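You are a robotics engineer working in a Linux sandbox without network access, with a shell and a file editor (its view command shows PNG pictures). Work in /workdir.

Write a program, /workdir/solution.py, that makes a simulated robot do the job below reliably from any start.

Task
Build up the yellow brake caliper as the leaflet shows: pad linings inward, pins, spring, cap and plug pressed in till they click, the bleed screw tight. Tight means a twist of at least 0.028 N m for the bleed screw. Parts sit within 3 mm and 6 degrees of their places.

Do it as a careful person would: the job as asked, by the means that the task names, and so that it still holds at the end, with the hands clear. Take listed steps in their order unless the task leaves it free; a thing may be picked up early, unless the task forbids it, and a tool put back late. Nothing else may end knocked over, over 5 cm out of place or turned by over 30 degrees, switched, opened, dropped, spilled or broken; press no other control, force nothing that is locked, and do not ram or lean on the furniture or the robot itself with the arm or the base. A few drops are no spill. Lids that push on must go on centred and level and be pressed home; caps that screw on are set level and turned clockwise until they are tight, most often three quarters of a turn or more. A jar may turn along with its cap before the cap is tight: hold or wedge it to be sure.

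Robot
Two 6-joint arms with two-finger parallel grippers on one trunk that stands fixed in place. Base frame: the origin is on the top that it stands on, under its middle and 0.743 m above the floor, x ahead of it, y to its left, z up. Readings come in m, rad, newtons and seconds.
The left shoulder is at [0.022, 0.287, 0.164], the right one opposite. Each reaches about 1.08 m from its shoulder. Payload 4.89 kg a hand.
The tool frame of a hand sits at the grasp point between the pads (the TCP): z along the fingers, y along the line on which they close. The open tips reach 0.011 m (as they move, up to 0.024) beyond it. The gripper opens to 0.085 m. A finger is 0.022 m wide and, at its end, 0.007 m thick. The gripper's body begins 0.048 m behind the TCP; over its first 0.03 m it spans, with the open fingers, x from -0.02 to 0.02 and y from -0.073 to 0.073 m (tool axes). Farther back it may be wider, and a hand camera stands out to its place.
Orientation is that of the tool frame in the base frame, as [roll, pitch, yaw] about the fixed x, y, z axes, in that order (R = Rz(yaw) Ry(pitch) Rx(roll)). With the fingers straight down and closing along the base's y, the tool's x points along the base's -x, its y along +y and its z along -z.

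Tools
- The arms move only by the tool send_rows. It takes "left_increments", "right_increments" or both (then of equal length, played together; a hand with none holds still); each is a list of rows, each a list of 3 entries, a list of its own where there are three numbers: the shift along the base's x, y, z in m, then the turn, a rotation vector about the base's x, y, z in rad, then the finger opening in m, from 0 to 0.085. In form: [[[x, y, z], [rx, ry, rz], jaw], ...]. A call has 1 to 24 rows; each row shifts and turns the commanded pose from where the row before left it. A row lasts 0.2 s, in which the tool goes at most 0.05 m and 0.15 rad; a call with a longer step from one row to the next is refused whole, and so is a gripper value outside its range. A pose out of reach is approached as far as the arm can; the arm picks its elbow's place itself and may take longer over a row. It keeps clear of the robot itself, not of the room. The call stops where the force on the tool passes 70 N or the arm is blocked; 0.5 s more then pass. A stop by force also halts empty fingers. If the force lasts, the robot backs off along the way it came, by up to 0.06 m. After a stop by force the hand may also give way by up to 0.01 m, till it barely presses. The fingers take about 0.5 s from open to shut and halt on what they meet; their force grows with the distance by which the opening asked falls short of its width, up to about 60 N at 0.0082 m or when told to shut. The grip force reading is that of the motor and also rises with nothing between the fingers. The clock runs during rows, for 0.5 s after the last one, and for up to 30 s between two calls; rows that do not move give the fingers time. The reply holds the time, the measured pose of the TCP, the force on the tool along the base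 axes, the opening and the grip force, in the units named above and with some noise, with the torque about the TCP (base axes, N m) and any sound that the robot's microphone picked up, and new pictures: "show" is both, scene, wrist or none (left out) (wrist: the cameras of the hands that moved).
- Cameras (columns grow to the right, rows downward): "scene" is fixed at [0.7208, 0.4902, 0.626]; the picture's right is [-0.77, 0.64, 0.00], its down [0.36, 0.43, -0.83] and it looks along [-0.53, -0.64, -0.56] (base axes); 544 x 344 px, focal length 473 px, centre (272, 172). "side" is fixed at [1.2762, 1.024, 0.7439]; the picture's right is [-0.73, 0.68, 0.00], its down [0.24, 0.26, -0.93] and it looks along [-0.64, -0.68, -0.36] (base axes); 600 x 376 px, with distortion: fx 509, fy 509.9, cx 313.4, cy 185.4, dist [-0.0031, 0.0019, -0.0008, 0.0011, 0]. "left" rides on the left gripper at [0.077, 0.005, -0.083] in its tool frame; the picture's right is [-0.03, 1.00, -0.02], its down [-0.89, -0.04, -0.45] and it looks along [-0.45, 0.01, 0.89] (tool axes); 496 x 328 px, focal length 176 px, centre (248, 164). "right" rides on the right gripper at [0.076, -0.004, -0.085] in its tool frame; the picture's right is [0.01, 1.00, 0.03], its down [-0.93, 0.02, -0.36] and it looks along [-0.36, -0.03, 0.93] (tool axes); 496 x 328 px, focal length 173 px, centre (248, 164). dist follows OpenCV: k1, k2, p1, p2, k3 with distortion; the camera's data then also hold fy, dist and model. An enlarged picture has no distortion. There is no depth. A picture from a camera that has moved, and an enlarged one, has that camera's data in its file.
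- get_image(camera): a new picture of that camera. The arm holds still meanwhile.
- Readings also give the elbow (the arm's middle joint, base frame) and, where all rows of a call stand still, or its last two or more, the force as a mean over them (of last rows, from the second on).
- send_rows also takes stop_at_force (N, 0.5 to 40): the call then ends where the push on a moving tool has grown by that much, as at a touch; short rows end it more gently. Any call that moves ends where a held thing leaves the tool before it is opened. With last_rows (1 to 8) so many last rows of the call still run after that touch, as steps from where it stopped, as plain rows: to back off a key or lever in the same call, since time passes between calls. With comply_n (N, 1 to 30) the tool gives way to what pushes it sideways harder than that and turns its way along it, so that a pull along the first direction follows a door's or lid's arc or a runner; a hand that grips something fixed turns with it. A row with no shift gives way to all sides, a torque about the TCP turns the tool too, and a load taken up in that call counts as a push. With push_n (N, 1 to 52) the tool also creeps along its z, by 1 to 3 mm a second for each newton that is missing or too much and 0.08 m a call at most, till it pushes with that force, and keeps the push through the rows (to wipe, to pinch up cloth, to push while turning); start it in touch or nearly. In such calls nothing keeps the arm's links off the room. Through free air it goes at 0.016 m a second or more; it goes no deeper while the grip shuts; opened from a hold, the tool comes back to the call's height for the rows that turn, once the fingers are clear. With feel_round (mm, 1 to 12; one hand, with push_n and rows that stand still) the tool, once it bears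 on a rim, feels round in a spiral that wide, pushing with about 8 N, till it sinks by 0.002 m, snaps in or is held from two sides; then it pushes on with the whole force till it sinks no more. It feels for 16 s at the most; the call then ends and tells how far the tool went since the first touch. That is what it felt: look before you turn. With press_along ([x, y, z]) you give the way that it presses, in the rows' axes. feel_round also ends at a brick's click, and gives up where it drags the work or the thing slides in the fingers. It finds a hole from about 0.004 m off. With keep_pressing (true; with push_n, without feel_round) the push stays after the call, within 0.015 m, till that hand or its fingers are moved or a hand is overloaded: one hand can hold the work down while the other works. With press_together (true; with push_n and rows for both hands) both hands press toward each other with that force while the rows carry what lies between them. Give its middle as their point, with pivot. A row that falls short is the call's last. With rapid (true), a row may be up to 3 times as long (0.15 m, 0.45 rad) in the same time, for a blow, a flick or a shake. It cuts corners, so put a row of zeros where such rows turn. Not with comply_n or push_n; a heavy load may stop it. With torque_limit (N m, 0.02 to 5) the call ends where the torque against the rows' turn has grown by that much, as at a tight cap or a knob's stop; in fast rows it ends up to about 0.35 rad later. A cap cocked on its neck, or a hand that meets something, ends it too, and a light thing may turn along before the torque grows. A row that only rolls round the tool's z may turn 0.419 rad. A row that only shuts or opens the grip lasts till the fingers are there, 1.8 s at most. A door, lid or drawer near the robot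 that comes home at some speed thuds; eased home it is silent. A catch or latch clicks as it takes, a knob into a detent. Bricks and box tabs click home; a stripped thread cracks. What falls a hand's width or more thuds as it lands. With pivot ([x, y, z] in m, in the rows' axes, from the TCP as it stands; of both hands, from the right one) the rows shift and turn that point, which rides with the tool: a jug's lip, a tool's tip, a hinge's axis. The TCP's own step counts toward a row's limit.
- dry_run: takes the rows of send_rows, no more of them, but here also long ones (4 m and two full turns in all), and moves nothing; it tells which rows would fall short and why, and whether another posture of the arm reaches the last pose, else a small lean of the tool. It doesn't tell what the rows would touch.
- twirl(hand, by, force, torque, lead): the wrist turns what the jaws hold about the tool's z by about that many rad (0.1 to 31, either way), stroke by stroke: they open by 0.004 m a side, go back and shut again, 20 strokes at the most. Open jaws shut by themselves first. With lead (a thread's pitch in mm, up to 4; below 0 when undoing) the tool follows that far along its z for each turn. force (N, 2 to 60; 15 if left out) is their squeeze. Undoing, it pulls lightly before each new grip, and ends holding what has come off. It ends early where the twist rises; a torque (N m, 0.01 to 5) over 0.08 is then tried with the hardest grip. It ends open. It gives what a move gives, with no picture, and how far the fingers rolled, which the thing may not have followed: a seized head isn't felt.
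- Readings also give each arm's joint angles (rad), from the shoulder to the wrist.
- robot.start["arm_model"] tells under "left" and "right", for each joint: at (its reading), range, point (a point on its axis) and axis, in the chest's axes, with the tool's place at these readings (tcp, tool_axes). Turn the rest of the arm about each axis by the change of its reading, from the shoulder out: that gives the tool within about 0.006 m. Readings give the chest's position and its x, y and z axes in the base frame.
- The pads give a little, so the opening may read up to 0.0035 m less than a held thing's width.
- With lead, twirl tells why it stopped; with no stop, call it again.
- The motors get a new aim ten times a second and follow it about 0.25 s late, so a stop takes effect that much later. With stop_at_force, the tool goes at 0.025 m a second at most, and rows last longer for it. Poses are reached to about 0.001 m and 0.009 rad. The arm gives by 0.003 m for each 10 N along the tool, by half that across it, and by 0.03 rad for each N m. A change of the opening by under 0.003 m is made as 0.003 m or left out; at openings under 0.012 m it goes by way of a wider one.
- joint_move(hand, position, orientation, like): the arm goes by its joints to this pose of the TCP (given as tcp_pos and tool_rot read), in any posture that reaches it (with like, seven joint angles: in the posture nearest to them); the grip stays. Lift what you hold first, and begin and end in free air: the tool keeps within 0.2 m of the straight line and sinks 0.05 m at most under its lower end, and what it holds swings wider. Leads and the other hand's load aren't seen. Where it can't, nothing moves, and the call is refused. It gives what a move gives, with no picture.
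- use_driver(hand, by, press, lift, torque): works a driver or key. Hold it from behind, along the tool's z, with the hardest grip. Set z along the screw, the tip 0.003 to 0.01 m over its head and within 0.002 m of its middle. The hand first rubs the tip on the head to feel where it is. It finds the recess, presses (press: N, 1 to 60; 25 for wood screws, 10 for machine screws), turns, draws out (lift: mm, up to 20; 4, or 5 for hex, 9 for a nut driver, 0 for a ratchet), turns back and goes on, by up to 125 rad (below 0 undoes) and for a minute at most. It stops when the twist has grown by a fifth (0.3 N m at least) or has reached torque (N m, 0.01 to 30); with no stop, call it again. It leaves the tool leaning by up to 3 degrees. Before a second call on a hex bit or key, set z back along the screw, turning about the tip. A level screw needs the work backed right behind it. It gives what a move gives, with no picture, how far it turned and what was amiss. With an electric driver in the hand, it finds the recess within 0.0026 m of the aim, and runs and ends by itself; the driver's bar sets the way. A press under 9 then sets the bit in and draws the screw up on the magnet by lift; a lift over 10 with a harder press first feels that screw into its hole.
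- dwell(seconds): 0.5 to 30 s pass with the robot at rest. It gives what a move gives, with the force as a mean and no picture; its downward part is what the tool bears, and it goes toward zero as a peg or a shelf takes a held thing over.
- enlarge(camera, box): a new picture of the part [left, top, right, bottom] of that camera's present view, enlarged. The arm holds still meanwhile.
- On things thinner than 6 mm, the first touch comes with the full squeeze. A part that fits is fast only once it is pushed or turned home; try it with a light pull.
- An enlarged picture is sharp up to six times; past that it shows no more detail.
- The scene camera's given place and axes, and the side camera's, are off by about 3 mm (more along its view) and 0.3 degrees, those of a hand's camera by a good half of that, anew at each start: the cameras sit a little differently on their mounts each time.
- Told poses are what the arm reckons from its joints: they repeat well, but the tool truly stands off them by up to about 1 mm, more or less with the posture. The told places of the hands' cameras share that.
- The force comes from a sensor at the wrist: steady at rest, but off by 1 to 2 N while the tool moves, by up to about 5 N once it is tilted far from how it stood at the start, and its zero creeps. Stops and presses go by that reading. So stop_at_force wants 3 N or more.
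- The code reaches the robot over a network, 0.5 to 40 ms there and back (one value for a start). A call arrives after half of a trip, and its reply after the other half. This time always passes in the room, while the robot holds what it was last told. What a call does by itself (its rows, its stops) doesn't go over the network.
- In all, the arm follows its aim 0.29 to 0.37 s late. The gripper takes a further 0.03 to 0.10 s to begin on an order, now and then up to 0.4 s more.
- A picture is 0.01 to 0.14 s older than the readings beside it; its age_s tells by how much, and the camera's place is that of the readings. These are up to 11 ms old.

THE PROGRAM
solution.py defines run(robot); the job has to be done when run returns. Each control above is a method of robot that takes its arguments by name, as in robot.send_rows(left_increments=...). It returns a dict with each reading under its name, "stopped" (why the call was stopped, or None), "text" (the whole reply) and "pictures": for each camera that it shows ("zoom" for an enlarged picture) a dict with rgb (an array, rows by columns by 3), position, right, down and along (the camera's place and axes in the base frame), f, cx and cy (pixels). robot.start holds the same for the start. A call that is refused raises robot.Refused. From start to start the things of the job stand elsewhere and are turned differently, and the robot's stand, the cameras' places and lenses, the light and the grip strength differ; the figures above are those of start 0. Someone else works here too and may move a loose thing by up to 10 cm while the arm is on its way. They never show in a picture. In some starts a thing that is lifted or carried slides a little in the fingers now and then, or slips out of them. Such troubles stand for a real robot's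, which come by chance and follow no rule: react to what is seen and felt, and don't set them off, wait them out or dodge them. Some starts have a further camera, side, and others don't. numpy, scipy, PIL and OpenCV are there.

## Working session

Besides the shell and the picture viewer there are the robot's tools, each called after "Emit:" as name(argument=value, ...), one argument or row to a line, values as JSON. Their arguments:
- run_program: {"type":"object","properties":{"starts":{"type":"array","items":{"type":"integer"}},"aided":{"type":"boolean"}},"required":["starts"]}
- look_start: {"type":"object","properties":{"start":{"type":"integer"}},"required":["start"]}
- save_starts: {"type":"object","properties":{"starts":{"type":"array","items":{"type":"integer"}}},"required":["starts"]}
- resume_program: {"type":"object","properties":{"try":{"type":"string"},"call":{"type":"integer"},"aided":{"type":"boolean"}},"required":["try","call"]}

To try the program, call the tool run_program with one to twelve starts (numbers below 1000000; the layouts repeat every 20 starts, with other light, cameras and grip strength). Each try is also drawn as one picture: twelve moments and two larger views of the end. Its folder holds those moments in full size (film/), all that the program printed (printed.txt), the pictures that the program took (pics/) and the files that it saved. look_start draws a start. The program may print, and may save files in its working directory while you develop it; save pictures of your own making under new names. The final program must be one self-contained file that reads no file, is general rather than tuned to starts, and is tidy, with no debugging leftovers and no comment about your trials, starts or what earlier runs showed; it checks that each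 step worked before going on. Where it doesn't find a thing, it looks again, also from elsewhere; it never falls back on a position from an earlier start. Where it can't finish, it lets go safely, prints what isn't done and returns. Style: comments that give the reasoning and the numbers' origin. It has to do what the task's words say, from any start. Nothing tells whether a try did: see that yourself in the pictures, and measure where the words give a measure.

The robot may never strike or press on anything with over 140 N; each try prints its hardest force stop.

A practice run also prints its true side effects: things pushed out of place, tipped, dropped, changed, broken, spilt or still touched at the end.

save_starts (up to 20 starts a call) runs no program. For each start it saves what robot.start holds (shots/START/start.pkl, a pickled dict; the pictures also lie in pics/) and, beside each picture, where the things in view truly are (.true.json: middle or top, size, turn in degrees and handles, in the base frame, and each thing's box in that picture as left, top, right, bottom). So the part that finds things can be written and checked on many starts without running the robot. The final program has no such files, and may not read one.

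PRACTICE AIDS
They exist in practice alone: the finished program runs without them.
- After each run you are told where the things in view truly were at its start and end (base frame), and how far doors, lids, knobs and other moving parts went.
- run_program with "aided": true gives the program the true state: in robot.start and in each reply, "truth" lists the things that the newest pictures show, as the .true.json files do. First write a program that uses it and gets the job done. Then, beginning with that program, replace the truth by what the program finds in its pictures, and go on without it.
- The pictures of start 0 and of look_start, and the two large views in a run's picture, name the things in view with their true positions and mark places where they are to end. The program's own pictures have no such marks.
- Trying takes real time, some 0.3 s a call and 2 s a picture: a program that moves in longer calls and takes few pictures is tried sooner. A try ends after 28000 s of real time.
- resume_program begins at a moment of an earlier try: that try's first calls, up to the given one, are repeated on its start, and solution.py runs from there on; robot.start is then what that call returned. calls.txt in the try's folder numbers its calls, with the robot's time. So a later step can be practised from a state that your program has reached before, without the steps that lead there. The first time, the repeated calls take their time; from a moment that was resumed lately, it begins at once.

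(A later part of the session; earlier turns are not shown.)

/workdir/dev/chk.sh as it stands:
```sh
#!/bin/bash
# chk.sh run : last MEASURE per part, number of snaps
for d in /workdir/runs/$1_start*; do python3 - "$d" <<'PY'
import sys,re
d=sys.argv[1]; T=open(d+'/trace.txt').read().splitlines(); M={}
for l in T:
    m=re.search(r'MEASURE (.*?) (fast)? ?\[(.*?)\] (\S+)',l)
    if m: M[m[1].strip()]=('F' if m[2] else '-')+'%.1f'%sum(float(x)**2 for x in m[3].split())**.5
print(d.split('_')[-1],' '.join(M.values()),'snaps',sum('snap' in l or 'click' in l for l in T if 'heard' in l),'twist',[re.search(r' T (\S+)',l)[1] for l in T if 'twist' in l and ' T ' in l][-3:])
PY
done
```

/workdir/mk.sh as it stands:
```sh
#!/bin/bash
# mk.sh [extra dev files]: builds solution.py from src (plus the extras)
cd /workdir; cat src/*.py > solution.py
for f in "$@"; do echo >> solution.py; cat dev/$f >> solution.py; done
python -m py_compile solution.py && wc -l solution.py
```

Emit:
run_program(
  starts=[127,128,129,130,131,132,133,134,143,153,163,139],
)

```text
start 127: the program ran to its end; ended at 551 s after 411 calls; force stops 0; side effects: none; picture: runs/046_start127/film.png
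truly, at the start (base frame, m): caliper pad middle [0.51, -0.217, 0.042], turned 116.0 degrees; caliper pad middle [0.449, -0.247, 0.042], turned 116.0 degrees; pad pin middle [0.307, 0.134, 0.024], turned 126.0 degrees; pad pin middle [0.279, 0.173, 0.024], turned 126.0 degrees; pad spring middle [0.312, -0.215, 0.005], turned 114.0 degrees; bleed screw middle [0.21, 0.183, 0.016], turned -77.0 degrees; dust cap middle [0.265, 0.249, 0.019], turned -33.0 degrees; inlet plug middle [0.181, 0.222, 0.013], turned -127.0 degrees; leaflet middle [0.173, -0.267, 0.121], turned 125.0 degrees; pad rack middle [0.48, -0.232, 0.006], turned 116.0 degrees; small parts block middle [0.259, 0.189, 0.008], turned 126.0 degrees
truly, at the end (base frame, m): caliper pad middle [0.33, -0.041, 0.061], turned 130.0 degrees; caliper pad middle [0.357, -0.017, 0.061], turned -50.0 degrees; pad pin middle [0.362, -0.042, 0.089], turned 130.0 degrees; pad pin middle [0.332, -0.007, 0.089], turned 130.0 degrees; pad spring middle [0.343, -0.029, 0.099], turned 131.0 degrees; bleed screw middle [0.273, -0.016, 0.1], turned -96.0 degrees; dust cap middle [0.273, -0.016, 0.112], turned -69.0 degrees; inlet plug middle [0.344, -0.099, 0.097], turned -153.0 degrees
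real 630 s, cpu 80, 104 pictures, 226 MB

start 128: the program ran to its end; ended at 573 s after 438 calls; force stops 0; side effects: none; picture: runs/046_start128/film.png
truly, at the start (base frame, m): caliper pad middle [0.505, -0.363, 0.05], turned 139.0 degrees; caliper pad middle [0.46, -0.415, 0.05], turned 139.0 degrees; pad pin middle [0.516, 0.032, 0.032], turned 74.0 degrees; pad pin middle [0.529, 0.08, 0.032], turned 74.0 degrees; pad spring middle [0.301, -0.373, 0.013], turned 84.0 degrees; bleed screw middle [0.494, 0.141, 0.024], turned 89.0 degrees; dust cap middle [0.578, 0.101, 0.026], turned -30.0 degrees; inlet plug middle [0.507, 0.189, 0.021], turned 172.0 degrees; pad rack middle [0.483, -0.389, 0.014], turned 139.0 degrees; leaflet middle [0.279, -0.018, 0.141], turned 84.0 degrees; small parts block middle [0.53, 0.105, 0.016], turned 74.0 degrees
truly, at the end (base frame, m): caliper pad middle [0.473, -0.154, 0.07], turned 85.0 degrees; caliper pad middle [0.512, -0.156, 0.07], turned -95.0 degrees; pad pin middle [0.496, -0.178, 0.098], turned 85.0 degrees; pad pin middle [0.5, -0.131, 0.098], turned 85.0 degrees; pad spring middle [0.492, -0.154, 0.108], turned 85.0 degrees; bleed screw middle [0.451, -0.095, 0.109], turned 164.0 degrees; dust cap middle [0.451, -0.095, 0.122], turned -49.0 degrees; inlet plug middle [0.442, -0.206, 0.106], turned 144.0 degrees
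real 692 s, cpu 85, 107 pictures, 228 MB

start 129: the program ran to its end; ended at 608 s after 461 calls; force stops 0; side effects: none; picture: runs/046_start129/film.png
truly, at the start (base frame, m): caliper pad middle [0.43, -0.36, 0.05], turned -109.0 degrees; caliper pad middle [0.374, -0.32, 0.05], turned -110.0 degrees; pad pin middle [0.418, 0.061, 0.032], turned 73.0 degrees; pad pin middle [0.432, 0.107, 0.032], turned 73.0 degrees; pad spring middle [0.269, -0.348, 0.013], turned 77.0 degrees; bleed screw middle [0.4, 0.168, 0.024], turned -125.0 degrees; dust cap middle [0.466, 0.173, 0.026], turned -142.0 degrees; inlet plug middle [0.414, 0.214, 0.021], turned -49.0 degrees; pad rack middle [0.399, -0.35, 0.014], turned 71.0 degrees; small parts block middle [0.434, 0.132, 0.016], turned 73.0 degrees; leaflet middle [0.189, -0.033, 0.133], turned 92.0 degrees
truly, at the end (base frame, m): caliper pad middle [0.429, -0.157, 0.069], turned 88.0 degrees; caliper pad middle [0.467, -0.159, 0.069], turned -92.0 degrees; pad pin middle [0.453, -0.182, 0.097], turned 88.0 degrees; pad pin middle [0.455, -0.136, 0.097], turned 88.0 degrees; pad spring middle [0.448, -0.159, 0.106], turned -92.0 degrees; bleed screw middle [0.405, -0.103, 0.108], turned 25.0 degrees; dust cap middle [0.405, -0.103, 0.12], turned -178.0 degrees; inlet plug middle [0.401, -0.211, 0.105], turned -93.0 degrees
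front pad: stopped in row 5 (left hand): the held thing left the tool; the commanded pose is now the measured one
spring: it is no longer where it was seen
real 700 s, cpu 105, 109 pictures, 226 MB

start 130: the program ran to its end; ended at 580 s after 417 calls; force stops 0; side effects: none; picture: runs/046_start130/film.png
truly, at the start (base frame, m): caliper pad middle [0.147, -0.28, 0.041], turned 44.0 degrees; caliper pad middle [0.101, -0.232, 0.041], turned 44.0 degrees; pad pin middle [0.219, 0.097, 0.024], turned 101.0 degrees; pad pin middle [0.21, 0.143, 0.024], turned 101.0 degrees; pad spring middle [0.006, -0.292, 0.006], turned 113.0 degrees; dust cap middle [0.21, 0.207, 0.019], turned -165.0 degrees; inlet plug middle [0.145, 0.225, 0.014], turned 65.0 degrees
truly, at the end (base frame, m): caliper pad middle [0.157, -0.05, 0.06], turned -91.0 degrees; caliper pad middle [0.12, -0.049, 0.06], turned 90.0 degrees; pad pin middle [0.144, -0.072, 0.087], turned 90.0 degrees; pad pin middle [0.144, -0.027, 0.087], turned 90.0 degrees; pad spring middle [0.138, -0.049, 0.096], turned 90.0 degrees; bleed screw middle [0.095, 0.003, 0.097], turned -33.0 degrees; dust cap middle [0.095, 0.003, 0.109], turned -178.0 degrees; inlet plug middle [0.095, -0.101, 0.095], turned 52.0 degrees
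real 670 s, cpu 84, 89 pictures, 218 MB

start 131: the program ran to its end; ended at 531 s after 420 calls; force stops 0; side effects: none; picture: runs/046_start131/film.png
truly, at the start (base frame, m): caliper pad middle [0.529, -0.451, 0.046], turned 70.0 degrees; caliper pad middle [0.466, -0.428, 0.046], turned 70.0 degrees; pad pin middle [0.588, 0.034, 0.028], turned 95.0 degrees; pad pin middle [0.584, 0.082, 0.028], turned 95.0 degrees; pad spring middle [0.237, -0.337, 0.01], turned 58.0 degrees; bleed screw middle [0.532, 0.125, 0.021], turned -14.0 degrees; dust cap middle [0.584, 0.119, 0.023], turned 30.0 degrees; inlet plug middle [0.528, 0.172, 0.018], turned 32.0 degrees; leaflet middle [0.293, -0.021, 0.131], turned 82.0 degrees; pad rack middle [0.497, -0.439, 0.011], turned 70.0 degrees; small parts block middle [0.577, 0.105, 0.013], turned 95.0 degrees
truly, at the end (base frame, m): caliper pad middle [0.505, -0.159, 0.065], turned -96.0 degrees; caliper pad middle [0.468, -0.155, 0.065], turned 84.0 degrees; pad pin middle [0.49, -0.181, 0.092], turned 84.0 degrees; pad pin middle [0.495, -0.135, 0.092], turned 83.0 degrees; pad spring middle [0.486, -0.157, 0.102], turned 83.0 degrees; bleed screw middle [0.449, -0.1, 0.103], turned 19.0 degrees; dust cap middle [0.449, -0.1, 0.115], turned 8.0 degrees; inlet plug middle [0.437, -0.205, 0.1], turned -31.0 degrees
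real 661 s, cpu 79, 107 pictures, 227 MB

start 132: the program ran to its end; ended at 530 s after 431 calls; force stops 0; side effects: none; picture: runs/046_start132/film.png
truly, at the start (base frame, m): caliper pad middle [0.526, -0.31, 0.046], turned 82.0 degrees; caliper pad middle [0.459, -0.301, 0.046], turned 82.0 degrees; pad pin middle [0.496, 0.098, 0.029], turned 117.0 degrees; pad pin middle [0.474, 0.14, 0.029], turned 117.0 degrees; pad spring middle [0.332, -0.318, 0.01], turned 81.0 degrees; bleed screw middle [0.409, 0.16, 0.021], turned 135.0 degrees; dust cap middle [0.47, 0.167, 0.023], turned -22.0 degrees; inlet plug middle [0.386, 0.203, 0.018], turned 63.0 degrees; pad rack middle [0.493, -0.306, 0.011], turned 82.0 degrees; small parts block middle [0.458, 0.159, 0.013], turned 117.0 degrees; leaflet middle [0.182, -0.029, 0.127], turned 103.0 degrees
truly, at the end (base frame, m): caliper pad middle [0.491, -0.087, 0.065], turned -84.0 degrees; caliper pad middle [0.455, -0.09, 0.065], turned 96.0 degrees; pad pin middle [0.482, -0.111, 0.093], turned 96.0 degrees; pad pin middle [0.477, -0.065, 0.093], turned 96.0 degrees; pad spring middle [0.473, -0.089, 0.103], turned 96.0 degrees; bleed screw middle [0.424, -0.04, 0.104], turned -134.0 degrees; dust cap middle [0.424, -0.04, 0.116], turned -14.0 degrees; inlet plug middle [0.435, -0.147, 0.101], turned 42.0 degrees
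real 599 s, cpu 76, 103 pictures, 223 MB

start 133: the program ran to its end; ended at 573 s after 449 calls; force stops 0; side effects: none; picture: runs/046_start133/film.png
truly, at the start (base frame, m): caliper pad middle [0.17, 0.236, 0.042], turned 77.0 degrees; caliper pad middle [0.235, 0.222, 0.042], turned 77.0 degrees; pad pin middle [0.127, -0.155, 0.024], turned -126.0 degrees; pad pin middle [0.1, -0.194, 0.024], turned -126.0 degrees; pad spring middle [0.337, 0.197, 0.006], turned -103.0 degrees; bleed screw middle [0.111, -0.261, 0.016], turned -93.0 degrees; dust cap middle [0.041, -0.194, 0.019], turned 105.0 degrees; inlet plug middle [0.083, -0.3, 0.014], turned 51.0 degrees; brake cleaner can middle [0.629, 0.516, 0.093], turned -87.0 degrees; leaflet middle [0.404, -0.134, 0.117], turned -74.0 degrees
truly, at the end (base frame, m): caliper pad middle [0.158, 0.053, 0.061], turned -95.0 degrees; caliper pad middle [0.121, 0.056, 0.061], turned 85.0 degrees; pad pin middle [0.132, 0.032, 0.088], turned -95.0 degrees; pad pin middle [0.136, 0.078, 0.088], turned -95.0 degrees; pad spring middle [0.14, 0.055, 0.098], turned -94.0 degrees; bleed screw middle [0.179, -0.002, 0.099], turned -61.0 degrees; dust cap middle [0.179, -0.002, 0.111], turned 129.0 degrees; inlet plug middle [0.188, 0.104, 0.096], turned 54.0 degrees
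real 683 s, cpu 87, 113 pictures, 227 MB

start 134: the program ran to its end; ended at 499 s after 411 calls; force stops 0; side effects: none; picture: runs/046_start134/film.png
truly, at the start (base frame, m): caliper pad middle [0.523, -0.248, 0.049], turned 66.0 degrees; caliper pad middle [0.462, -0.221, 0.049], turned 66.0 degrees; pad pin middle [0.419, 0.177, 0.031], turned 60.0 degrees; pad pin middle [0.443, 0.218, 0.031], turned 60.0 degrees; pad spring middle [0.378, -0.22, 0.013], turned 101.0 degrees; bleed screw middle [0.424, 0.284, 0.023], turned -19.0 degrees; dust cap middle [0.494, 0.238, 0.026], turned 46.0 degrees; inlet plug middle [0.448, 0.325, 0.021], turned 86.0 degrees; pad rack middle [0.493, -0.235, 0.014], turned 66.0 degrees; small parts block middle [0.45, 0.242, 0.016], turned 60.0 degrees
truly, at the end (base frame, m): caliper pad middle [0.488, -0.025, 0.068], turned -88.0 degrees; caliper pad middle [0.451, -0.027, 0.068], turned 93.0 degrees; pad pin middle [0.477, -0.048, 0.095], turned 93.0 degrees; pad pin middle [0.474, -0.003, 0.095], turned 92.0 degrees; pad spring middle [0.469, -0.026, 0.105], turned 92.0 degrees; bleed screw middle [0.423, 0.026, 0.106], turned 167.0 degrees; dust cap middle [0.423, 0.026, 0.118], turned 35.0 degrees; inlet plug middle [0.427, -0.081, 0.103], turned 57.0 degrees
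real 583 s, cpu 74, 100 pictures, 224 MB

start 143: the program ran to its end; ended at 710 s after 566 calls; force stops 0; side effects: none; picture: runs/046_start143/film.png
truly, at the start (base frame, m): caliper pad middle [0.066, 0.225, 0.047], turned -52.0 degrees; caliper pad middle [0.12, 0.266, 0.047], turned -52.0 degrees; pad pin middle [0.129, -0.152, 0.029], turned -78.0 degrees; pad pin middle [0.139, -0.2, 0.029], turned -78.0 degrees; pad spring middle [0.265, 0.158, 0.01], turned -86.0 degrees; bleed screw middle [0.198, -0.237, 0.021], turned -24.0 degrees; dust cap middle [0.107, -0.25, 0.024], turned -46.0 degrees; inlet plug middle [0.208, -0.285, 0.018], turned -5.0 degrees; leaflet middle [0.494, 0.128, 0.13], turned -103.0 degrees
truly, at the end (base frame, m): caliper pad middle [0.151, 0.053, 0.066], turned -85.0 degrees; caliper pad middle [0.114, 0.049, 0.066], turned 95.0 degrees; pad pin middle [0.125, 0.073, 0.094], turned -85.0 degrees; pad pin middle [0.129, 0.027, 0.094], turned -85.0 degrees; pad spring middle [0.132, 0.051, 0.104], turned -85.0 degrees; bleed screw middle [0.182, 0.0, 0.105], turned -66.0 degrees; dust cap middle [0.182, 0.0, 0.118], turned -14.0 degrees; inlet plug middle [0.172, 0.109, 0.102], turned 18.0 degrees
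front pad: it is no longer where it was seen
real 789 s, cpu 117, 134 pictures, 230 MB

start 153: the program ran to its end; ended at 632 s after 515 calls; force stops 0; side effects: none; picture: runs/046_start153/film.png
truly, at the start (base frame, m): caliper pad middle [0.17, 0.236, 0.042], turned 77.0 degrees; caliper pad middle [0.235, 0.222, 0.042], turned 77.0 degrees; pad pin middle [0.127, -0.155, 0.024], turned -126.0 degrees; pad pin middle [0.1, -0.194, 0.024], turned -126.0 degrees; pad spring middle [0.337, 0.197, 0.006], turned -103.0 degrees; inlet plug middle [0.083, -0.3, 0.014], turned 51.0 degrees; brake cleaner can middle [0.629, 0.516, 0.093], turned -87.0 degrees; leaflet middle [0.404, -0.134, 0.117], turned -74.0 degrees
truly, at the end (base frame, m): caliper pad middle [0.159, 0.053, 0.061], turned -95.0 degrees; caliper pad middle [0.122, 0.055, 0.061], turned 85.0 degrees; pad pin middle [0.131, 0.032, 0.088], turned -95.0 degrees; pad pin middle [0.136, 0.078, 0.088], turned -95.0 degrees; pad spring middle [0.14, 0.055, 0.098], turned -95.0 degrees; bleed screw middle [0.179, -0.002, 0.099], turned -80.0 degrees; dust cap middle [0.179, -0.002, 0.111], turned 129.0 degrees; inlet plug middle [0.188, 0.104, 0.096], turned 82.0 degrees
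real 715 s, cpu 83, 111 pictures, 229 MB

start 163: the program ran to its end; ended at 629 s after 473 calls; force stops 0; side effects: none; picture: runs/046_start163/film.png
truly, at the start (base frame, m): caliper pad middle [0.066, 0.225, 0.047], turned -52.0 degrees; caliper pad middle [0.12, 0.266, 0.047], turned -52.0 degrees; pad pin middle [0.129, -0.152, 0.029], turned -78.0 degrees; pad pin middle [0.139, -0.2, 0.029], turned -78.0 degrees; pad spring middle [0.265, 0.158, 0.01], turned -86.0 degrees; bleed screw middle [0.198, -0.237, 0.021], turned -24.0 degrees; dust cap middle [0.107, -0.25, 0.024], turned -46.0 degrees; inlet plug middle [0.208, -0.285, 0.018], turned -5.0 degrees; leaflet middle [0.494, 0.128, 0.13], turned -103.0 degrees
truly, at the end (base frame, m): caliper pad middle [0.151, 0.053, 0.066], turned -85.0 degrees; caliper pad middle [0.113, 0.049, 0.066], turned 95.0 degrees; pad pin middle [0.125, 0.073, 0.094], turned -85.0 degrees; pad pin middle [0.129, 0.027, 0.094], turned -85.0 degrees; pad spring middle [0.132, 0.051, 0.104], turned -85.0 degrees; bleed screw middle [0.182, 0.0, 0.105], turned -68.0 degrees; dust cap middle [0.182, 0.0, 0.118], turned -42.0 degrees; inlet plug middle [0.172, 0.109, 0.102], turned 20.0 degrees
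real 719 s, cpu 90, 107 pictures, 231 MB

start 139: the program ran to its end; ended at 630 s after 491 calls; force stops 0; side effects: none; picture: runs/046_start139/film.png
truly, at the start (base frame, m): caliper pad middle [0.123, 0.279, 0.046], turned 81.0 degrees; caliper pad middle [0.189, 0.269, 0.046], turned 81.0 degrees; pad pin middle [0.115, -0.146, 0.028], turned -126.0 degrees; pad pin middle [0.088, -0.185, 0.028], turned -126.0 degrees; pad spring middle [0.263, 0.106, 0.01], turned -94.0 degrees; bleed screw middle [0.099, -0.251, 0.021], turned -116.0 degrees; dust cap middle [0.031, -0.193, 0.023], turned 76.0 degrees; inlet plug middle [0.072, -0.29, 0.018], turned 130.0 degrees; leaflet middle [0.423, -0.178, 0.131], turned -110.0 degrees; brake cleaner can middle [0.643, 0.477, 0.111], turned -88.0 degrees
truly, at the end (base frame, m): caliper pad middle [0.122, 0.032, 0.065], turned 83.0 degrees; caliper pad middle [0.159, 0.028, 0.065], turned -97.0 degrees; pad pin middle [0.137, 0.053, 0.092], turned -96.0 degrees; pad pin middle [0.132, 0.008, 0.092], turned -96.0 degrees; pad spring middle [0.14, 0.03, 0.101], turned -97.0 degrees; bleed screw middle [0.178, -0.027, 0.102], turned 88.0 degrees; dust cap middle [0.178, -0.027, 0.114], turned 100.0 degrees; inlet plug middle [0.189, 0.078, 0.1], turned 159.0 degrees
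real 703 s, cpu 84, 100 pictures, 225 MB
```

```bash
cd /workdir && dev/chk.sh 046; cat dev/drop.py
```

```text
start127 -0.4 -1.4 F0.4 F0.4 F0.1 F0.1 F0.1 F0.2 snaps 5 twist ['0.17', '0.17', '0.16']
start128 -1.2 -0.8 F0.4 F0.3 F0.2 F0.3 F0.1 F0.5 snaps 5 twist ['0.15', '0.14', '0.15']
start129 -1.0 -0.8 F0.2 F0.7 F0.1 F0.0 F0.1 F0.5 snaps 5 twist ['0.14', '0.14', '0.14']
start130 -0.7 -0.8 F0.9 F1.8 F0.1 F0.4 F0.0 F0.4 snaps 5 twist ['0.12', '0.12', '0.12']
start131 -0.7 -0.9 F0.6 F0.2 F0.1 F0.1 F0.1 F0.4 snaps 5 twist ['0.09', '0.1', '0.1']
start132 -0.6 -0.7 F0.2 F0.3 F0.2 F0.0 F0.1 F0.7 snaps 5 twist ['0.09', '0.09', '0.09']
start133 -0.6 -0.5 F0.3 F0.9 F0.1 F0.1 F0.2 F0.4 snaps 5 twist ['0.15', '0.14', '0.15']
start134 -0.5 -0.8 F1.0 F0.6 F0.1 F0.1 F0.1 F0.5 snaps 5 twist ['0.18', '0.18', '0.18']
start139 -0.8 -0.5 F1.0 F0.8 F0.2 F0.3 F0.2 F0.5 snaps 5 twist ['0.16', '0.16', '0.17']
start143 -0.7 -0.7 F0.1 F0.4 F0.2 F0.2 F0.1 F0.8 snaps 5 twist ['0.1', '0.1', '0.11']
start153 -1.6 -0.9 F0.1 F0.6 F0.1 F0.1 F0.2 F0.6 snaps 5 twist ['0.14', '0.13', '0.13']
start163 -0.6 -0.7 F0.3 F0.3 F0.1 F0.3 F0.2 F0.5 snaps 5 twist ['0.17', '0.16', '0.16']
# ---- development only: drops each part once ----
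_DROPPED=set(); _ci=Job.carry_in
_ONLY=('back pad','front pad','first pin','second pin','spring'); _DROP=('back pad','first pin','spring')
def _carry_in(self,part,plan):
    if part.name in _DROPPED or part.name not in _DROP: return _ci(self,part,plan)
    _DROPPED.add(part.name); rig=self.rig; h=plan.hand
    rng=np.random.default_rng(int(abs(self.caliper.pose.p[0])*50)+len(part.name)+int(rig.robot.start['left_tcp_pos'][0]*1e4))
    self.lift(h); route=self.bench.route(h,self.holding(part,plan,part.kind.stroke+STAND_OFF,2*OVER_SEAT)) or []
    k=int(rng.uniform(0.1,0.75)*len(route)); rig.move(h,*route[:k])
    d=rng.normal(0,1,3); rig.jaws[h]=opening(plan.grip); rig.move(h,Pose(rig.tool(h).p+0.006*d*(1,1,0),turn(0.08*d)@rig.tool(h).R)); rig.stay(h,2); rig.shift(h,0.01*Z); rig.grip(h,0)
    raise Trouble(f'DROP {k}/{len(route)} {rig.tool(h).p.round(3)}')
Job.carry_in=_carry_in
_in=Job.install
def _install(self,part):
    if part.name in _ONLY:
        try: _in(self,part)
        except Trouble as t: print('FAILED',t)
Job.install=_install
ATTEMPTS=7
_af=Survey.as_fallen
def _as_fallen(self,part,*a):
    b=_af(self,part,*a); say('FALLEN',part.name,_pp(b.pose),'m%.2f'%b.match,'fit',len(_FITS)-1); return b
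Survey.as_fallen=_as_fallen
```

View /workdir/runs/046_start129/film.png

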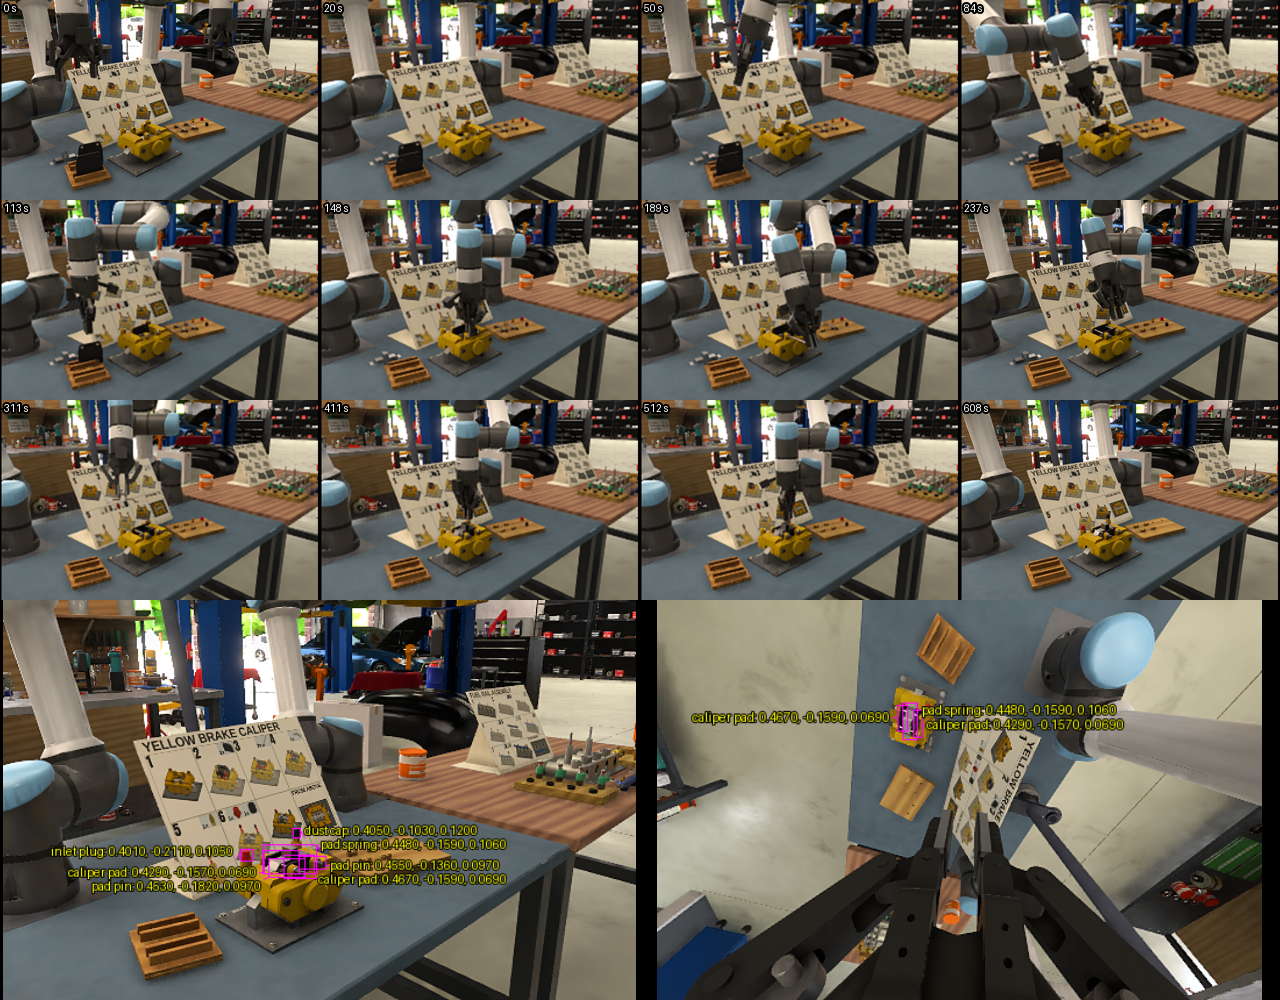

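```bash
cd /workdir && cp solution.py dev/good046.txt && ./mk.sh debug.py drop.py
```

```text
2378 solution.py
```

Emit:
run_program(
  starts=[61,65,67,71,72,74,77,78],
)

```text
start 61: the program ran to its end; ended at 1054 s after 795 calls; force stops 0; side effects: none; picture: runs/047_start61/film.png
truly, at the start (base frame, m): caliper pad middle [0.505, -0.252, 0.044], turned 100.0 degrees; caliper pad middle [0.437, -0.264, 0.044], turned 100.0 degrees; pad pin middle [0.455, 0.154, 0.026], turned 91.0 degrees; pad pin middle [0.455, 0.203, 0.026], turned 91.0 degrees; pad spring middle [0.358, -0.312, 0.007], turned 87.0 degrees; bleed screw middle [0.404, 0.251, 0.018], turned 59.0 degrees; dust cap middle [0.471, 0.238, 0.021], turned 76.0 degrees; inlet plug middle [0.403, 0.3, 0.015], turned -172.0 degrees; small parts block middle [0.448, 0.227, 0.01], turned 91.0 degrees; pad rack middle [0.471, -0.258, 0.008], turned 100.0 degrees; leaflet middle [0.209, 0.017, 0.129], turned 96.0 degrees
truly, at the end (base frame, m): caliper pad middle [0.483, -0.053, 0.064], turned 97.0 degrees; caliper pad middle [0.521, -0.049, 0.064], turned -83.0 degrees; pad pin middle [0.505, -0.028, 0.092], turned 97.0 degrees; pad pin middle [0.51, -0.075, 0.092], turned -84.0 degrees; pad spring middle [0.502, -0.052, 0.102], turned 97.0 degrees; bleed screw middle [0.404, 0.251, 0.018], turned 59.0 degrees; dust cap middle [0.471, 0.238, 0.021], turned 76.0 degrees; inlet plug middle [0.403, 0.3, 0.015], turned -172.0 degrees
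back pad: DROP 2/10 [ 0.512 -0.256  0.173]
back pad: neither hand has room to take it
first pin: DROP 4/15 [0.527 0.17  0.188]
spring: DROP 2/13 [ 0.353 -0.314  0.143]
real 1667 s, cpu 525, 328 pictures, 252 MB

start 65: the program ran to its end; ended at 501 s after 463 calls; force stops 0; side effects: none; picture: runs/047_start65/film.png
truly, at the start (base frame, m): caliper pad middle [0.513, -0.416, 0.045], turned 80.0 degrees; caliper pad middle [0.446, -0.405, 0.045], turned 80.0 degrees; pad pin middle [0.531, 0.084, 0.027], turned 91.0 degrees; pad pin middle [0.529, 0.132, 0.027], turned 91.0 degrees; pad spring middle [0.346, -0.381, 0.009], turned 85.0 degrees; bleed screw middle [0.478, 0.18, 0.019], turned 103.0 degrees; dust cap middle [0.562, 0.166, 0.022], turned -71.0 degrees; inlet plug middle [0.477, 0.228, 0.017], turned -113.0 degrees; pad rack middle [0.479, -0.41, 0.01], turned 80.0 degrees; leaflet middle [0.284, 0.026, 0.12], turned 77.0 degrees; small parts block middle [0.523, 0.156, 0.012], turned 91.0 degrees
truly, at the end (base frame, m): caliper pad middle [0.507, -0.13, 0.065], turned -94.0 degrees; caliper pad middle [0.47, -0.128, 0.065], turned 86.0 degrees; pad pin middle [0.495, -0.106, 0.093], turned 86.0 degrees; pad pin middle [0.492, -0.153, 0.093], turned 87.0 degrees; pad spring middle [0.488, -0.129, 0.102], turned 86.0 degrees; bleed screw middle [0.479, 0.18, 0.019], turned 103.0 degrees; dust cap middle [0.562, 0.166, 0.022], turned -71.0 degrees; inlet plug middle [0.477, 0.228, 0.017], turned -113.0 degrees
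back pad: DROP 1/12 [ 0.439 -0.408  0.154]
first pin: DROP 5/15 [0.589 0.063 0.188]
spring: DROP 1/13 [ 0.343 -0.386  0.111]
real 768 s, cpu 155, 164 pictures, 243 MB

start 67: the program ran to its end; ended at 555 s after 484 calls; force stops 1, the hardest at 121 N; side effects: none; picture: runs/047_start67/film.png
truly, at the start (base frame, m): caliper pad middle [0.51, -0.217, 0.042], turned 116.0 degrees; caliper pad middle [0.449, -0.247, 0.042], turned 116.0 degrees; pad pin middle [0.307, 0.134, 0.024], turned 126.0 degrees; pad pin middle [0.279, 0.173, 0.024], turned 126.0 degrees; pad spring middle [0.312, -0.215, 0.005], turned 114.0 degrees; bleed screw middle [0.21, 0.183, 0.016], turned -77.0 degrees; dust cap middle [0.265, 0.249, 0.019], turned -33.0 degrees; inlet plug middle [0.181, 0.222, 0.013], turned -127.0 degrees; pad rack middle [0.48, -0.232, 0.006], turned 116.0 degrees; leaflet middle [0.178, -0.265, 0.121], turned 125.0 degrees; small parts block middle [0.259, 0.189, 0.008], turned 126.0 degrees
truly, at the end (base frame, m): caliper pad middle [0.436, -0.156, 0.001], turned -31.0 degrees; caliper pad middle [0.357, -0.017, 0.061], turned -49.0 degrees; pad pin middle [0.362, -0.042, 0.089], turned 131.0 degrees; pad pin middle [0.332, -0.007, 0.089], turned 131.0 degrees; pad spring middle [0.343, -0.029, 0.099], turned 130.0 degrees; bleed screw middle [0.21, 0.183, 0.016], turned -73.0 degrees; dust cap middle [0.266, 0.249, 0.019], turned -33.0 degrees; inlet plug middle [0.181, 0.222, 0.013], turned -129.0 degrees
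back pad: DROP 5/11 [ 0.428 -0.14   0.189]
back pad: neither hand has room to take it
back pad: neither hand has room to take it
back pad: neither hand has room to take it
FAILED the back pad could not be put in
first pin: DROP 1/13 [0.372 0.158 0.085]
first pin: the fingers missed it
first pin: the fingers missed it
spring: DROP 4/10 [ 0.315 -0.184  0.174]
real 990 s, cpu 234, 189 pictures, 236 MB

start 71: the program ran to its end; ended at 1597 s after 818 calls; force stops 0; side effects: none; picture: runs/047_start71/film.png
truly, at the start (base frame, m): caliper pad middle [0.529, -0.451, 0.046], turned 70.0 degrees; caliper pad middle [0.466, -0.428, 0.046], turned 70.0 degrees; pad pin middle [0.588, 0.034, 0.028], turned 95.0 degrees; pad pin middle [0.584, 0.082, 0.028], turned 95.0 degrees; pad spring middle [0.237, -0.337, 0.01], turned 58.0 degrees; bleed screw middle [0.532, 0.125, 0.021], turned -14.0 degrees; dust cap middle [0.584, 0.119, 0.023], turned 30.0 degrees; inlet plug middle [0.528, 0.172, 0.018], turned 32.0 degrees; small parts block middle [0.577, 0.105, 0.013], turned 95.0 degrees; leaflet middle [0.293, -0.021, 0.131], turned 82.0 degrees; pad rack middle [0.497, -0.439, 0.011], turned 70.0 degrees
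truly, at the end (base frame, m): caliper pad middle [0.505, -0.159, 0.065], turned -96.0 degrees; caliper pad middle [0.467, -0.155, 0.065], turned 84.0 degrees; pad pin middle [0.49, -0.181, 0.092], turned 84.0 degrees; pad pin middle [0.495, -0.135, 0.092], turned 84.0 degrees; pad spring middle [0.284, -0.264, 0.01], turned -84.0 degrees; bleed screw middle [0.532, 0.125, 0.021], turned -14.0 degrees; dust cap middle [0.584, 0.119, 0.023], turned 30.0 degrees; inlet plug middle [0.528, 0.172, 0.018], turned 32.0 degrees
back pad: DROP 2/12 [ 0.455 -0.428  0.174]
first pin: DROP 1/13 [0.629 0.036 0.124]
spring: DROP 8/18 [ 0.326 -0.303  0.24 ]
spring: neither hand has room to take it
spring: neither hand has room to take it
spring: neither hand has room to take it
FAILED the spring could not be put in
real 2213 s, cpu 948, 302 pictures, 252 MB

start 72: the program ran to its end; ended at 668 s after 569 calls; force stops 0; side effects: none; picture: runs/047_start72/film.png
truly, at the start (base frame, m): caliper pad middle [0.526, -0.31, 0.046], turned 82.0 degrees; caliper pad middle [0.459, -0.301, 0.046], turned 82.0 degrees; pad pin middle [0.496, 0.098, 0.029], turned 117.0 degrees; pad pin middle [0.474, 0.14, 0.029], turned 117.0 degrees; pad spring middle [0.332, -0.318, 0.01], turned 81.0 degrees; bleed screw middle [0.409, 0.16, 0.021], turned 135.0 degrees; dust cap middle [0.47, 0.167, 0.023], turned -22.0 degrees; inlet plug middle [0.386, 0.203, 0.018], turned 63.0 degrees; small parts block middle [0.458, 0.159, 0.013], turned 117.0 degrees; pad rack middle [0.493, -0.306, 0.011], turned 82.0 degrees; leaflet middle [0.182, -0.029, 0.127], turned 103.0 degrees
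truly, at the end (base frame, m): caliper pad middle [0.492, -0.086, 0.065], turned -84.0 degrees; caliper pad middle [0.454, -0.091, 0.065], turned 96.0 degrees; pad pin middle [0.482, -0.111, 0.093], turned -83.0 degrees; pad pin middle [0.477, -0.065, 0.093], turned 96.0 degrees; pad spring middle [0.473, -0.089, 0.103], turned 96.0 degrees; bleed screw middle [0.409, 0.16, 0.021], turned 135.0 degrees; dust cap middle [0.47, 0.167, 0.023], turned -22.0 degrees; inlet plug middle [0.386, 0.203, 0.018], turned 63.0 degrees
back pad: DROP 3/10 [ 0.458 -0.276  0.183]
first pin: DROP 3/13 [0.541 0.115 0.191]
spring: DROP 3/13 [ 0.339 -0.318  0.18 ]
real 1069 s, cpu 234, 218 pictures, 242 MB

start 74: the program ran to its end; ended at 1284 s after 1042 calls; force stops 0; side effects: bc pin1 was dropped, not set down; picture: runs/047_start74/film.png
truly, at the start (base frame, m): caliper pad middle [0.523, -0.248, 0.049], turned 66.0 degrees; caliper pad middle [0.462, -0.221, 0.049], turned 66.0 degrees; pad pin middle [0.419, 0.177, 0.031], turned 60.0 degrees; pad pin middle [0.443, 0.218, 0.031], turned 60.0 degrees; pad spring middle [0.378, -0.22, 0.013], turned 101.0 degrees; bleed screw middle [0.424, 0.284, 0.023], turned -19.0 degrees; dust cap middle [0.494, 0.238, 0.026], turned 46.0 degrees; inlet plug middle [0.448, 0.325, 0.021], turned 86.0 degrees; pad rack middle [0.493, -0.235, 0.014], turned 66.0 degrees; small parts block middle [0.45, 0.242, 0.016], turned 60.0 degrees
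truly, at the end (base frame, m): caliper pad middle [0.488, -0.025, 0.068], turned -88.0 degrees; caliper pad middle [0.474, -0.162, 0.022], turned -23.0 degrees; pad pin middle [0.474, -0.003, 0.095], turned 92.0 degrees; pad pin middle [0.508, 0.102, 0.003], turned 74.0 degrees; pad spring middle [0.469, -0.026, 0.105], turned 93.0 degrees; bleed screw middle [0.424, 0.284, 0.023], turned -19.0 degrees; dust cap middle [0.494, 0.238, 0.026], turned 46.0 degrees; inlet plug middle [0.448, 0.325, 0.021], turned 86.0 degrees
back pad: DROP 6/9 [ 0.467 -0.094  0.21 ]
back pad: neither hand has room to take it
back pad: neither hand has room to take it
back pad: neither hand has room to take it
FAILED the back pad could not be put in
first pin: DROP 6/12 [0.547 0.083 0.143]
first pin: neither hand has room to take it
first pin: neither hand has room to take it
first pin: neither hand has room to take it
FAILED the first pin could not be put in
spring: DROP 4/11 [ 0.393 -0.198  0.182]
real 1981 s, cpu 698, 528 pictures, 275 MB

start 77: the program ran to its end; ended at 621 s after 550 calls; force stops 0; side effects: none; picture: runs/047_start77/film.png
truly, at the start (base frame, m): caliper pad middle [0.534, -0.303, 0.047], turned 113.0 degrees; caliper pad middle [0.473, -0.328, 0.047], turned 113.0 degrees; pad pin middle [0.524, 0.083, 0.029], turned 121.0 degrees; pad pin middle [0.5, 0.123, 0.029], turned 121.0 degrees; pad spring middle [0.271, -0.294, 0.011], turned 126.0 degrees; bleed screw middle [0.435, 0.139, 0.022], turned 71.0 degrees; dust cap middle [0.495, 0.155, 0.024], turned -11.0 degrees; inlet plug middle [0.411, 0.179, 0.019], turned -136.0 degrees; small parts block middle [0.483, 0.14, 0.014], turned 121.0 degrees; pad rack middle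 [0.503, -0.315, 0.012], turned 113.0 degrees; leaflet middle [0.225, 0.054, 0.123], turned 86.0 degrees
truly, at the end (base frame, m): caliper pad middle [0.453, -0.095, 0.065], turned 94.0 degrees; caliper pad middle [0.49, -0.091, 0.065], turned -85.0 degrees; pad pin middle [0.476, -0.07, 0.092], turned 95.0 degrees; pad pin middle [0.48, -0.115, 0.092], turned 95.0 degrees; pad spring middle [0.471, -0.093, 0.102], turned 95.0 degrees; bleed screw middle [0.435, 0.139, 0.022], turned 70.0 degrees; dust cap middle [0.495, 0.155, 0.024], turned -11.0 degrees; inlet plug middle [0.411, 0.179, 0.019], turned -136.0 degrees
back pad: DROP 1/10 [ 0.525 -0.307  0.156]
front pad: stopped in row 5 (right hand): the held thing left the tool; the commanded pose is now the measured one
first pin: DROP 5/15 [0.648 0.088 0.106]
spring: DROP 7/13 [ 0.378 -0.204  0.18 ]
real 984 s, cpu 208, 215 pictures, 249 MB

start 78: the program ran to its end; ended at 530 s after 386 calls; force stops 0; side effects: none; picture: runs/047_start78/film.png
truly, at the start (base frame, m): caliper pad middle [0.525, -0.375, 0.04], turned -81.0 degrees; caliper pad middle [0.46, -0.386, 0.04], turned -81.0 degrees; pad pin middle [0.546, 0.103, 0.023], turned 75.0 degrees; pad pin middle [0.558, 0.148, 0.023], turned 75.0 degrees; pad spring middle [0.332, -0.355, 0.005], turned 94.0 degrees; bleed screw middle [0.524, 0.206, 0.015], turned -67.0 degrees; dust cap middle [0.595, 0.198, 0.018], turned -100.0 degrees; inlet plug middle [0.536, 0.251, 0.013], turned -65.0 degrees; leaflet middle [0.299, -0.012, 0.12], turned 80.0 degrees; pad rack middle [0.493, -0.38, 0.006], turned 99.0 degrees; small parts block middle [0.559, 0.172, 0.008], turned 75.0 degrees
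truly, at the end (base frame, m): caliper pad middle [0.515, -0.294, 0.002], turned 46.0 degrees; caliper pad middle [0.516, -0.149, 0.059], turned -94.0 degrees; pad pin middle [0.503, -0.17, 0.086], turned 86.0 degrees; pad pin middle [0.506, -0.125, 0.086], turned 86.0 degrees; pad spring middle [0.498, -0.148, 0.095], turned 86.0 degrees; bleed screw middle [0.524, 0.206, 0.015], turned -67.0 degrees; dust cap middle [0.594, 0.198, 0.018], turned -100.0 degrees; inlet plug middle [0.536, 0.251, 0.013], turned -65.0 degrees
back pad: DROP 14/24 [ 0.517 -0.248  0.197]
back pad: neither hand has room to take it
back pad: neither hand has room to take it
back pad: neither hand has room to take it
FAILED the back pad could not be put in
first pin: DROP 1/12 [0.59  0.086 0.105]
spring: DROP 2/12 [ 0.331 -0.352  0.14 ]
real 1013 s, cpu 255, 152 pictures, 228 MB
```

```bash
cd /workdir && grep -v "fit#" runs/047_start67/trace.txt | awk '/first pin: DROP/{p=1} p' | head -75 | cut -c1-260
```

```text
 191.3 PRINT first pin: DROP 1/13 [0.372 0.158 0.085]
 191.3  way left [0.36 0.38 0.13 0.95] [0.38 0.37 0.18 1.17] room [1. 1.] top 0.18 n 3
 192.8 go_over travel l 3  [357.7, 155.8, 182.1] F [0.6, 0.4, 0.3] gap 18.9 0.0 
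 192.8 PLAN first pin left   lean 0 cost 0.00 short 0.000 [[0.39, 0.38, 0.04, 1.02], [0.66, 0.53, 0.1, 1.37]]
 192.8  way left [0.38 0.37 0.18 1.17] [0.39 0.38 0.09 1.02] room [1. 1.] top 0.15 n 4
 195.4 take travel l 4  [356.3, 153.3, 89.3] F [0.3, 0.0, 0.2] gap 18.9 0.9 
 196.5 take settle l 2  [360.5, 152.4, 65.0] F [0.2, 0.6, 0.5] gap 18.9 0.1 
 198.1 attempt take l 1 {'stop_at_force': 7.0} [360.1, 152.7, 40.2] F [0.2, 0.0, 0.2] gap 18.9 0.0 
 198.9 take settle l 1  [361.1, 152.7, 38.6] F [0.6, 0.1, 0.4] gap 18.9 0.5 
 199.7 take settle l 1  [361.0, 152.9, 39.8] F [0.2, 0.0, 0.3] gap 18.9 0.0 
 201.3 take grip l 1  [361.7, 152.8, 43.8] F [-0.5, 0.4, 3.2] gap 0.0 87.9 {'stopped': 'stopped in row 1 (left hand): the force on the tool passed its limit at 121 N (the readings are from after the stop); the commanded pose is now the measured one'}
 202.7 take grip l 1  [361.5, 152.8, 44.0] F [-0.1, 0.0, 0.8] gap 18.9 0.3 
 203.7 attempt take l 2  [360.0, 153.0, 90.2] F [-0.4, 0.1, 0.1] gap 18.9 0.1 
 203.7 PRINT first pin: the fingers missed it
 203.7  way left [0.39 0.38 0.09 0.98] [0.33 0.38 0.18 1.11] room [1. 1.] top 0.18 n 4
 205.4 go_over travel l 4  [375.7, 170.6, 181.5] F [0.0, 0.2, -0.6] gap 18.9 0.0 
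 205.4 PLAN first pin right   lean 0 cost 0.12 short 0.000 [[0.88, 0.63, 0.04, 0.27], [0.62, 0.51, 0.11, -0.08]]
 205.4  way left [0.33 0.38 0.18 1.11] [ 0.33  0.27  0.6  -1.5 ] room [1. 1.] top 0.60 n 20
 211.5 make_way travel l 20  [271.6, 204.4, 599.7] F [-0.1, -0.2, -0.1] gap 18.9 0.0 
 212.3 calibrate grip r 1  [291.3, -228.1, 600.7] F [0.6, 0.7, 0.1] gap 85.3 0.0 
 212.3  way right [ 0.23  0.27  0.6  -1.51] [ 0.73  0.38  0.18 -1.63] room [1. 1.] top 0.57 n 15
 215.9 calibrate travel r 15  [253.5, -67.6, 181.8] F [0.2, 0.3, 0.5] gap 85.3 0.0 
 215.9  way right [ 0.73  0.38  0.18 -1.63] [ 0.75  0.56  0.18 -1.61] room [1. 1.] top 0.18 n 7
 218.0 calibrate travel r 7  [380.8, 60.0, 181.6] F [-0.4, 0.2, 0.9] gap 85.3 0.0 
 218.0  way right [ 0.75  0.56  0.18 -1.61] [0.62 0.55 0.18 1.41] room [1. 1.] top 0.18 n 24
 223.5 calibrate travel r 24  [430.5, 9.9, 181.8] F [0.3, 0.3, 0.5] gap 85.3 0.1 
 223.5  way right [0.62 0.55 0.18 1.4 ] [0.89 0.62 0.09 0.28] room [1. 1.] top 0.17 n 13
 230.4 take travel r 13  [346.6, 143.0, 89.6] F [0.1, 0.0, 1.0] gap 19.7 0.8 
 231.4 take settle r 2  [351.6, 145.4, 65.3] F [0.3, 0.2, 1.0] gap 19.7 0.4 
 233.1 attempt take r 1 {'stop_at_force': 7.0} [355.9, 148.6, 40.2] F [-0.1, 0.3, 0.6] gap 19.7 0.0 
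 234.2 take grip r 1  [356.2, 148.8, 43.4] F [-0.2, 0.3, 5.6] gap 0.0 88.1 
 235.7 take grip r 1  [356.2, 148.8, 43.4] F [0.4, 1.0, 0.8] gap 18.9 0.0 
 236.7 attempt take r 2  [347.0, 142.9, 86.7] F [0.2, 0.5, 0.4] gap 18.9 0.3 
 236.7 PRINT first pin: the fingers missed it
 236.7  way right [0.89 0.62 0.09 0.28] [0.88 0.65 0.18 0.09] room [1. 1.] top 0.18 n 5
 238.7 go_over travel r 5  [371.6, 168.3, 182.2] F [0.4, 0.4, 0.1] gap 18.9 0.0 
 238.7  way right [0.88 0.65 0.18 0.09] [0.81 0.62 0.18 0.03] room [1. 1.] top 0.18 n 3
 244.9 go_over travel r 3  [389.2, 119.4, 181.6] F [0.4, 0.3, 0.0] gap 18.9 0.1 
 244.9  way right [0.81 0.62 0.18 0.03] [0.96 0.66 0.18 0.18] room [1. 1.] top 0.18 n 5
 246.9 go_over travel r 5  [330.0, 202.2, 182.1] F [0.6, -0.2, 0.9] gap 18.9 0.3 
 246.9 FALLEN first pin [363.2, 155.9, 15.7] [0.0, 1.6, -145.1] s1.017 m0.39 fit 372
 246.9  way right [0.96 0.66 0.18 0.18] [1.03 0.66 0.18 0.25] room [1. 1.] top 0.18 n 3
 249.2 go_over travel r 3  [284.1, 213.4, 182.4] F [0.8, 0.6, 0.5] gap 18.9 0.3 
 249.2  way right [1.03 0.66 0.18 0.25] [0.81 0.62 0.18 0.03] room [1. 1.] top 0.18 n 6
 254.5 go_over travel r 6  [388.1, 120.2, 181.4] F [0.1, 0.4, 0.4] gap 18.9 0.3 
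 254.5  way right [0.81 0.62 0.18 0.03] [0.96 0.66 0.18 0.18] room [1. 1.] top 0.18 n 4
 256.3 go_over travel r 4  [329.2, 201.9, 181.4] F [1.0, 0.3, 1.2] gap 18.9 0.1 
 256.3 FALLEN first pin [363.3, 155.8, 15.8] [0.0, 1.6, -145.1] s1.017 m0.42 fit 390
 256.3  way right [0.96 0.66 0.18 0.17] [ 0.79  0.69  0.18 -1.57] room [0.82 1.  ] top 0.22 n 17
 261.4 go_over travel r 17  [453.4, 167.1, 181.8] F [0.2, 0.4, 0.6] gap 18.9 0.2 
 261.4  way right [ 0.79  0.69  0.18 -1.56] [ 0.87  0.59  0.18 -1.49] room [1. 1.] top 0.18 n 5
 267.2 go_over travel r 5  [339.2, 119.2, 181.9] F [0.9, -0.3, 0.1] gap 18.9 0.0 
 267.2  way right [ 0.87  0.59  0.18 -1.49] [ 1.02  0.64  0.18 -1.33] room [1. 1.] top 0.18 n 4
 269.1 go_over travel r 4  [280.1, 200.4, 181.9] F [0.1, -0.2, 0.1] gap 18.9 0.0 
 269.1 FALLEN first pin [363.3, 155.7, 15.7] [0.0, 1.6, -145.4] s1.017 m0.32 fit 412
 269.1  way right [ 1.02  0.64  0.18 -1.33] [ 1.12  0.59  0.18 -1.23] room [1. 1.] top 0.18 n 4
 271.6 go_over travel r 4  [192.7, 168.1, 182.3] F [1.1, 0.4, 0.0] gap 18.9 0.1 
 271.6  way right [ 1.12  0.59  0.18 -1.23] [ 0.87  0.59  0.18 -1.48] room [1. 1.] top 0.18 n 6
 278.2 go_over travel r 6  [338.5, 119.0, 181.2] F [0.0, 0.3, 0.4] gap 18.9 0.1 
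 278.2  way right [ 0.87  0.59  0.18 -1.49] [ 1.02  0.65  0.18 -1.33] room [1. 1.] top 0.18 n 5
 280.2 go_over travel r 5  [280.5, 202.0, 182.7] F [0.5, -0.2, 0.8] gap 18.9 0.2 
 280.2 FALLEN first pin [363.7, 155.5, 11.4] [-1.2, 1.6, -144.4] s1.017 m0.38 fit 438
 280.2  way right [ 1.03  0.65  0.18 -1.33] [ 1.04  0.75  0.18 -1.31] room [1. 1.] top 0.18 n 5
 282.9 go_over travel r 5  [323.1, 297.7, 181.4] F [0.5, 0.0, 0.3] gap 18.9 0.0 
 282.9  way right [ 1.04  0.75  0.18 -1.31] [ 0.87  0.59  0.18 -1.48] room [1. 1.] top 0.18 n 7
 289.2 go_over travel r 7  [337.7, 119.0, 181.8] F [0.4, 0.6, 0.0] gap 18.9 0.1 
 289.2  way right [ 0.87  0.59  0.18 -1.48] [ 1.02  0.65  0.18 -1.33] room [1. 1.] top 0.18 n 5
 291.2 go_over travel r 5  [280.7, 201.5, 182.4] F [0.4, 0.3, 0.0] gap 18.9 0.6 
 291.2 FALLEN first pin [363.9, 155.4, 11.7] [-1.1, 0.3, -143.9] s1.017 m0.45 fit 464
 291.2  way right [ 1.02  0.65  0.18 -1.33] [ 0.79  0.51  0.18 -1.56] room [1. 1.] top 0.18 n 7
 294.4 go_over travel r 7  [323.4, 38.3, 181.5] F [0.5, 0.3, 0.4] gap 18.9 0.1 
 294.4  way right [ 0.79  0.51  0.18 -1.56] [ 0.87  0.59  0.18 -1.49] room [1. 1.] top 0.18 n 4
 303.6 go_over travel r 4  [342.8, 120.2, 181.8] F [0.4, -0.2, 0.3] gap 18.9 0.1 
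 303.6  way right [ 0.87  0.59  0.18 -1.49] [ 1.02  0.64  0.18 -1.33] room [1. 1.] top 0.18 n 4
 305.4 go_over travel r 4  [279.5, 196.7, 181.8] F [1.0, 0.1, 0.2] gap 18.9 0.0 
```

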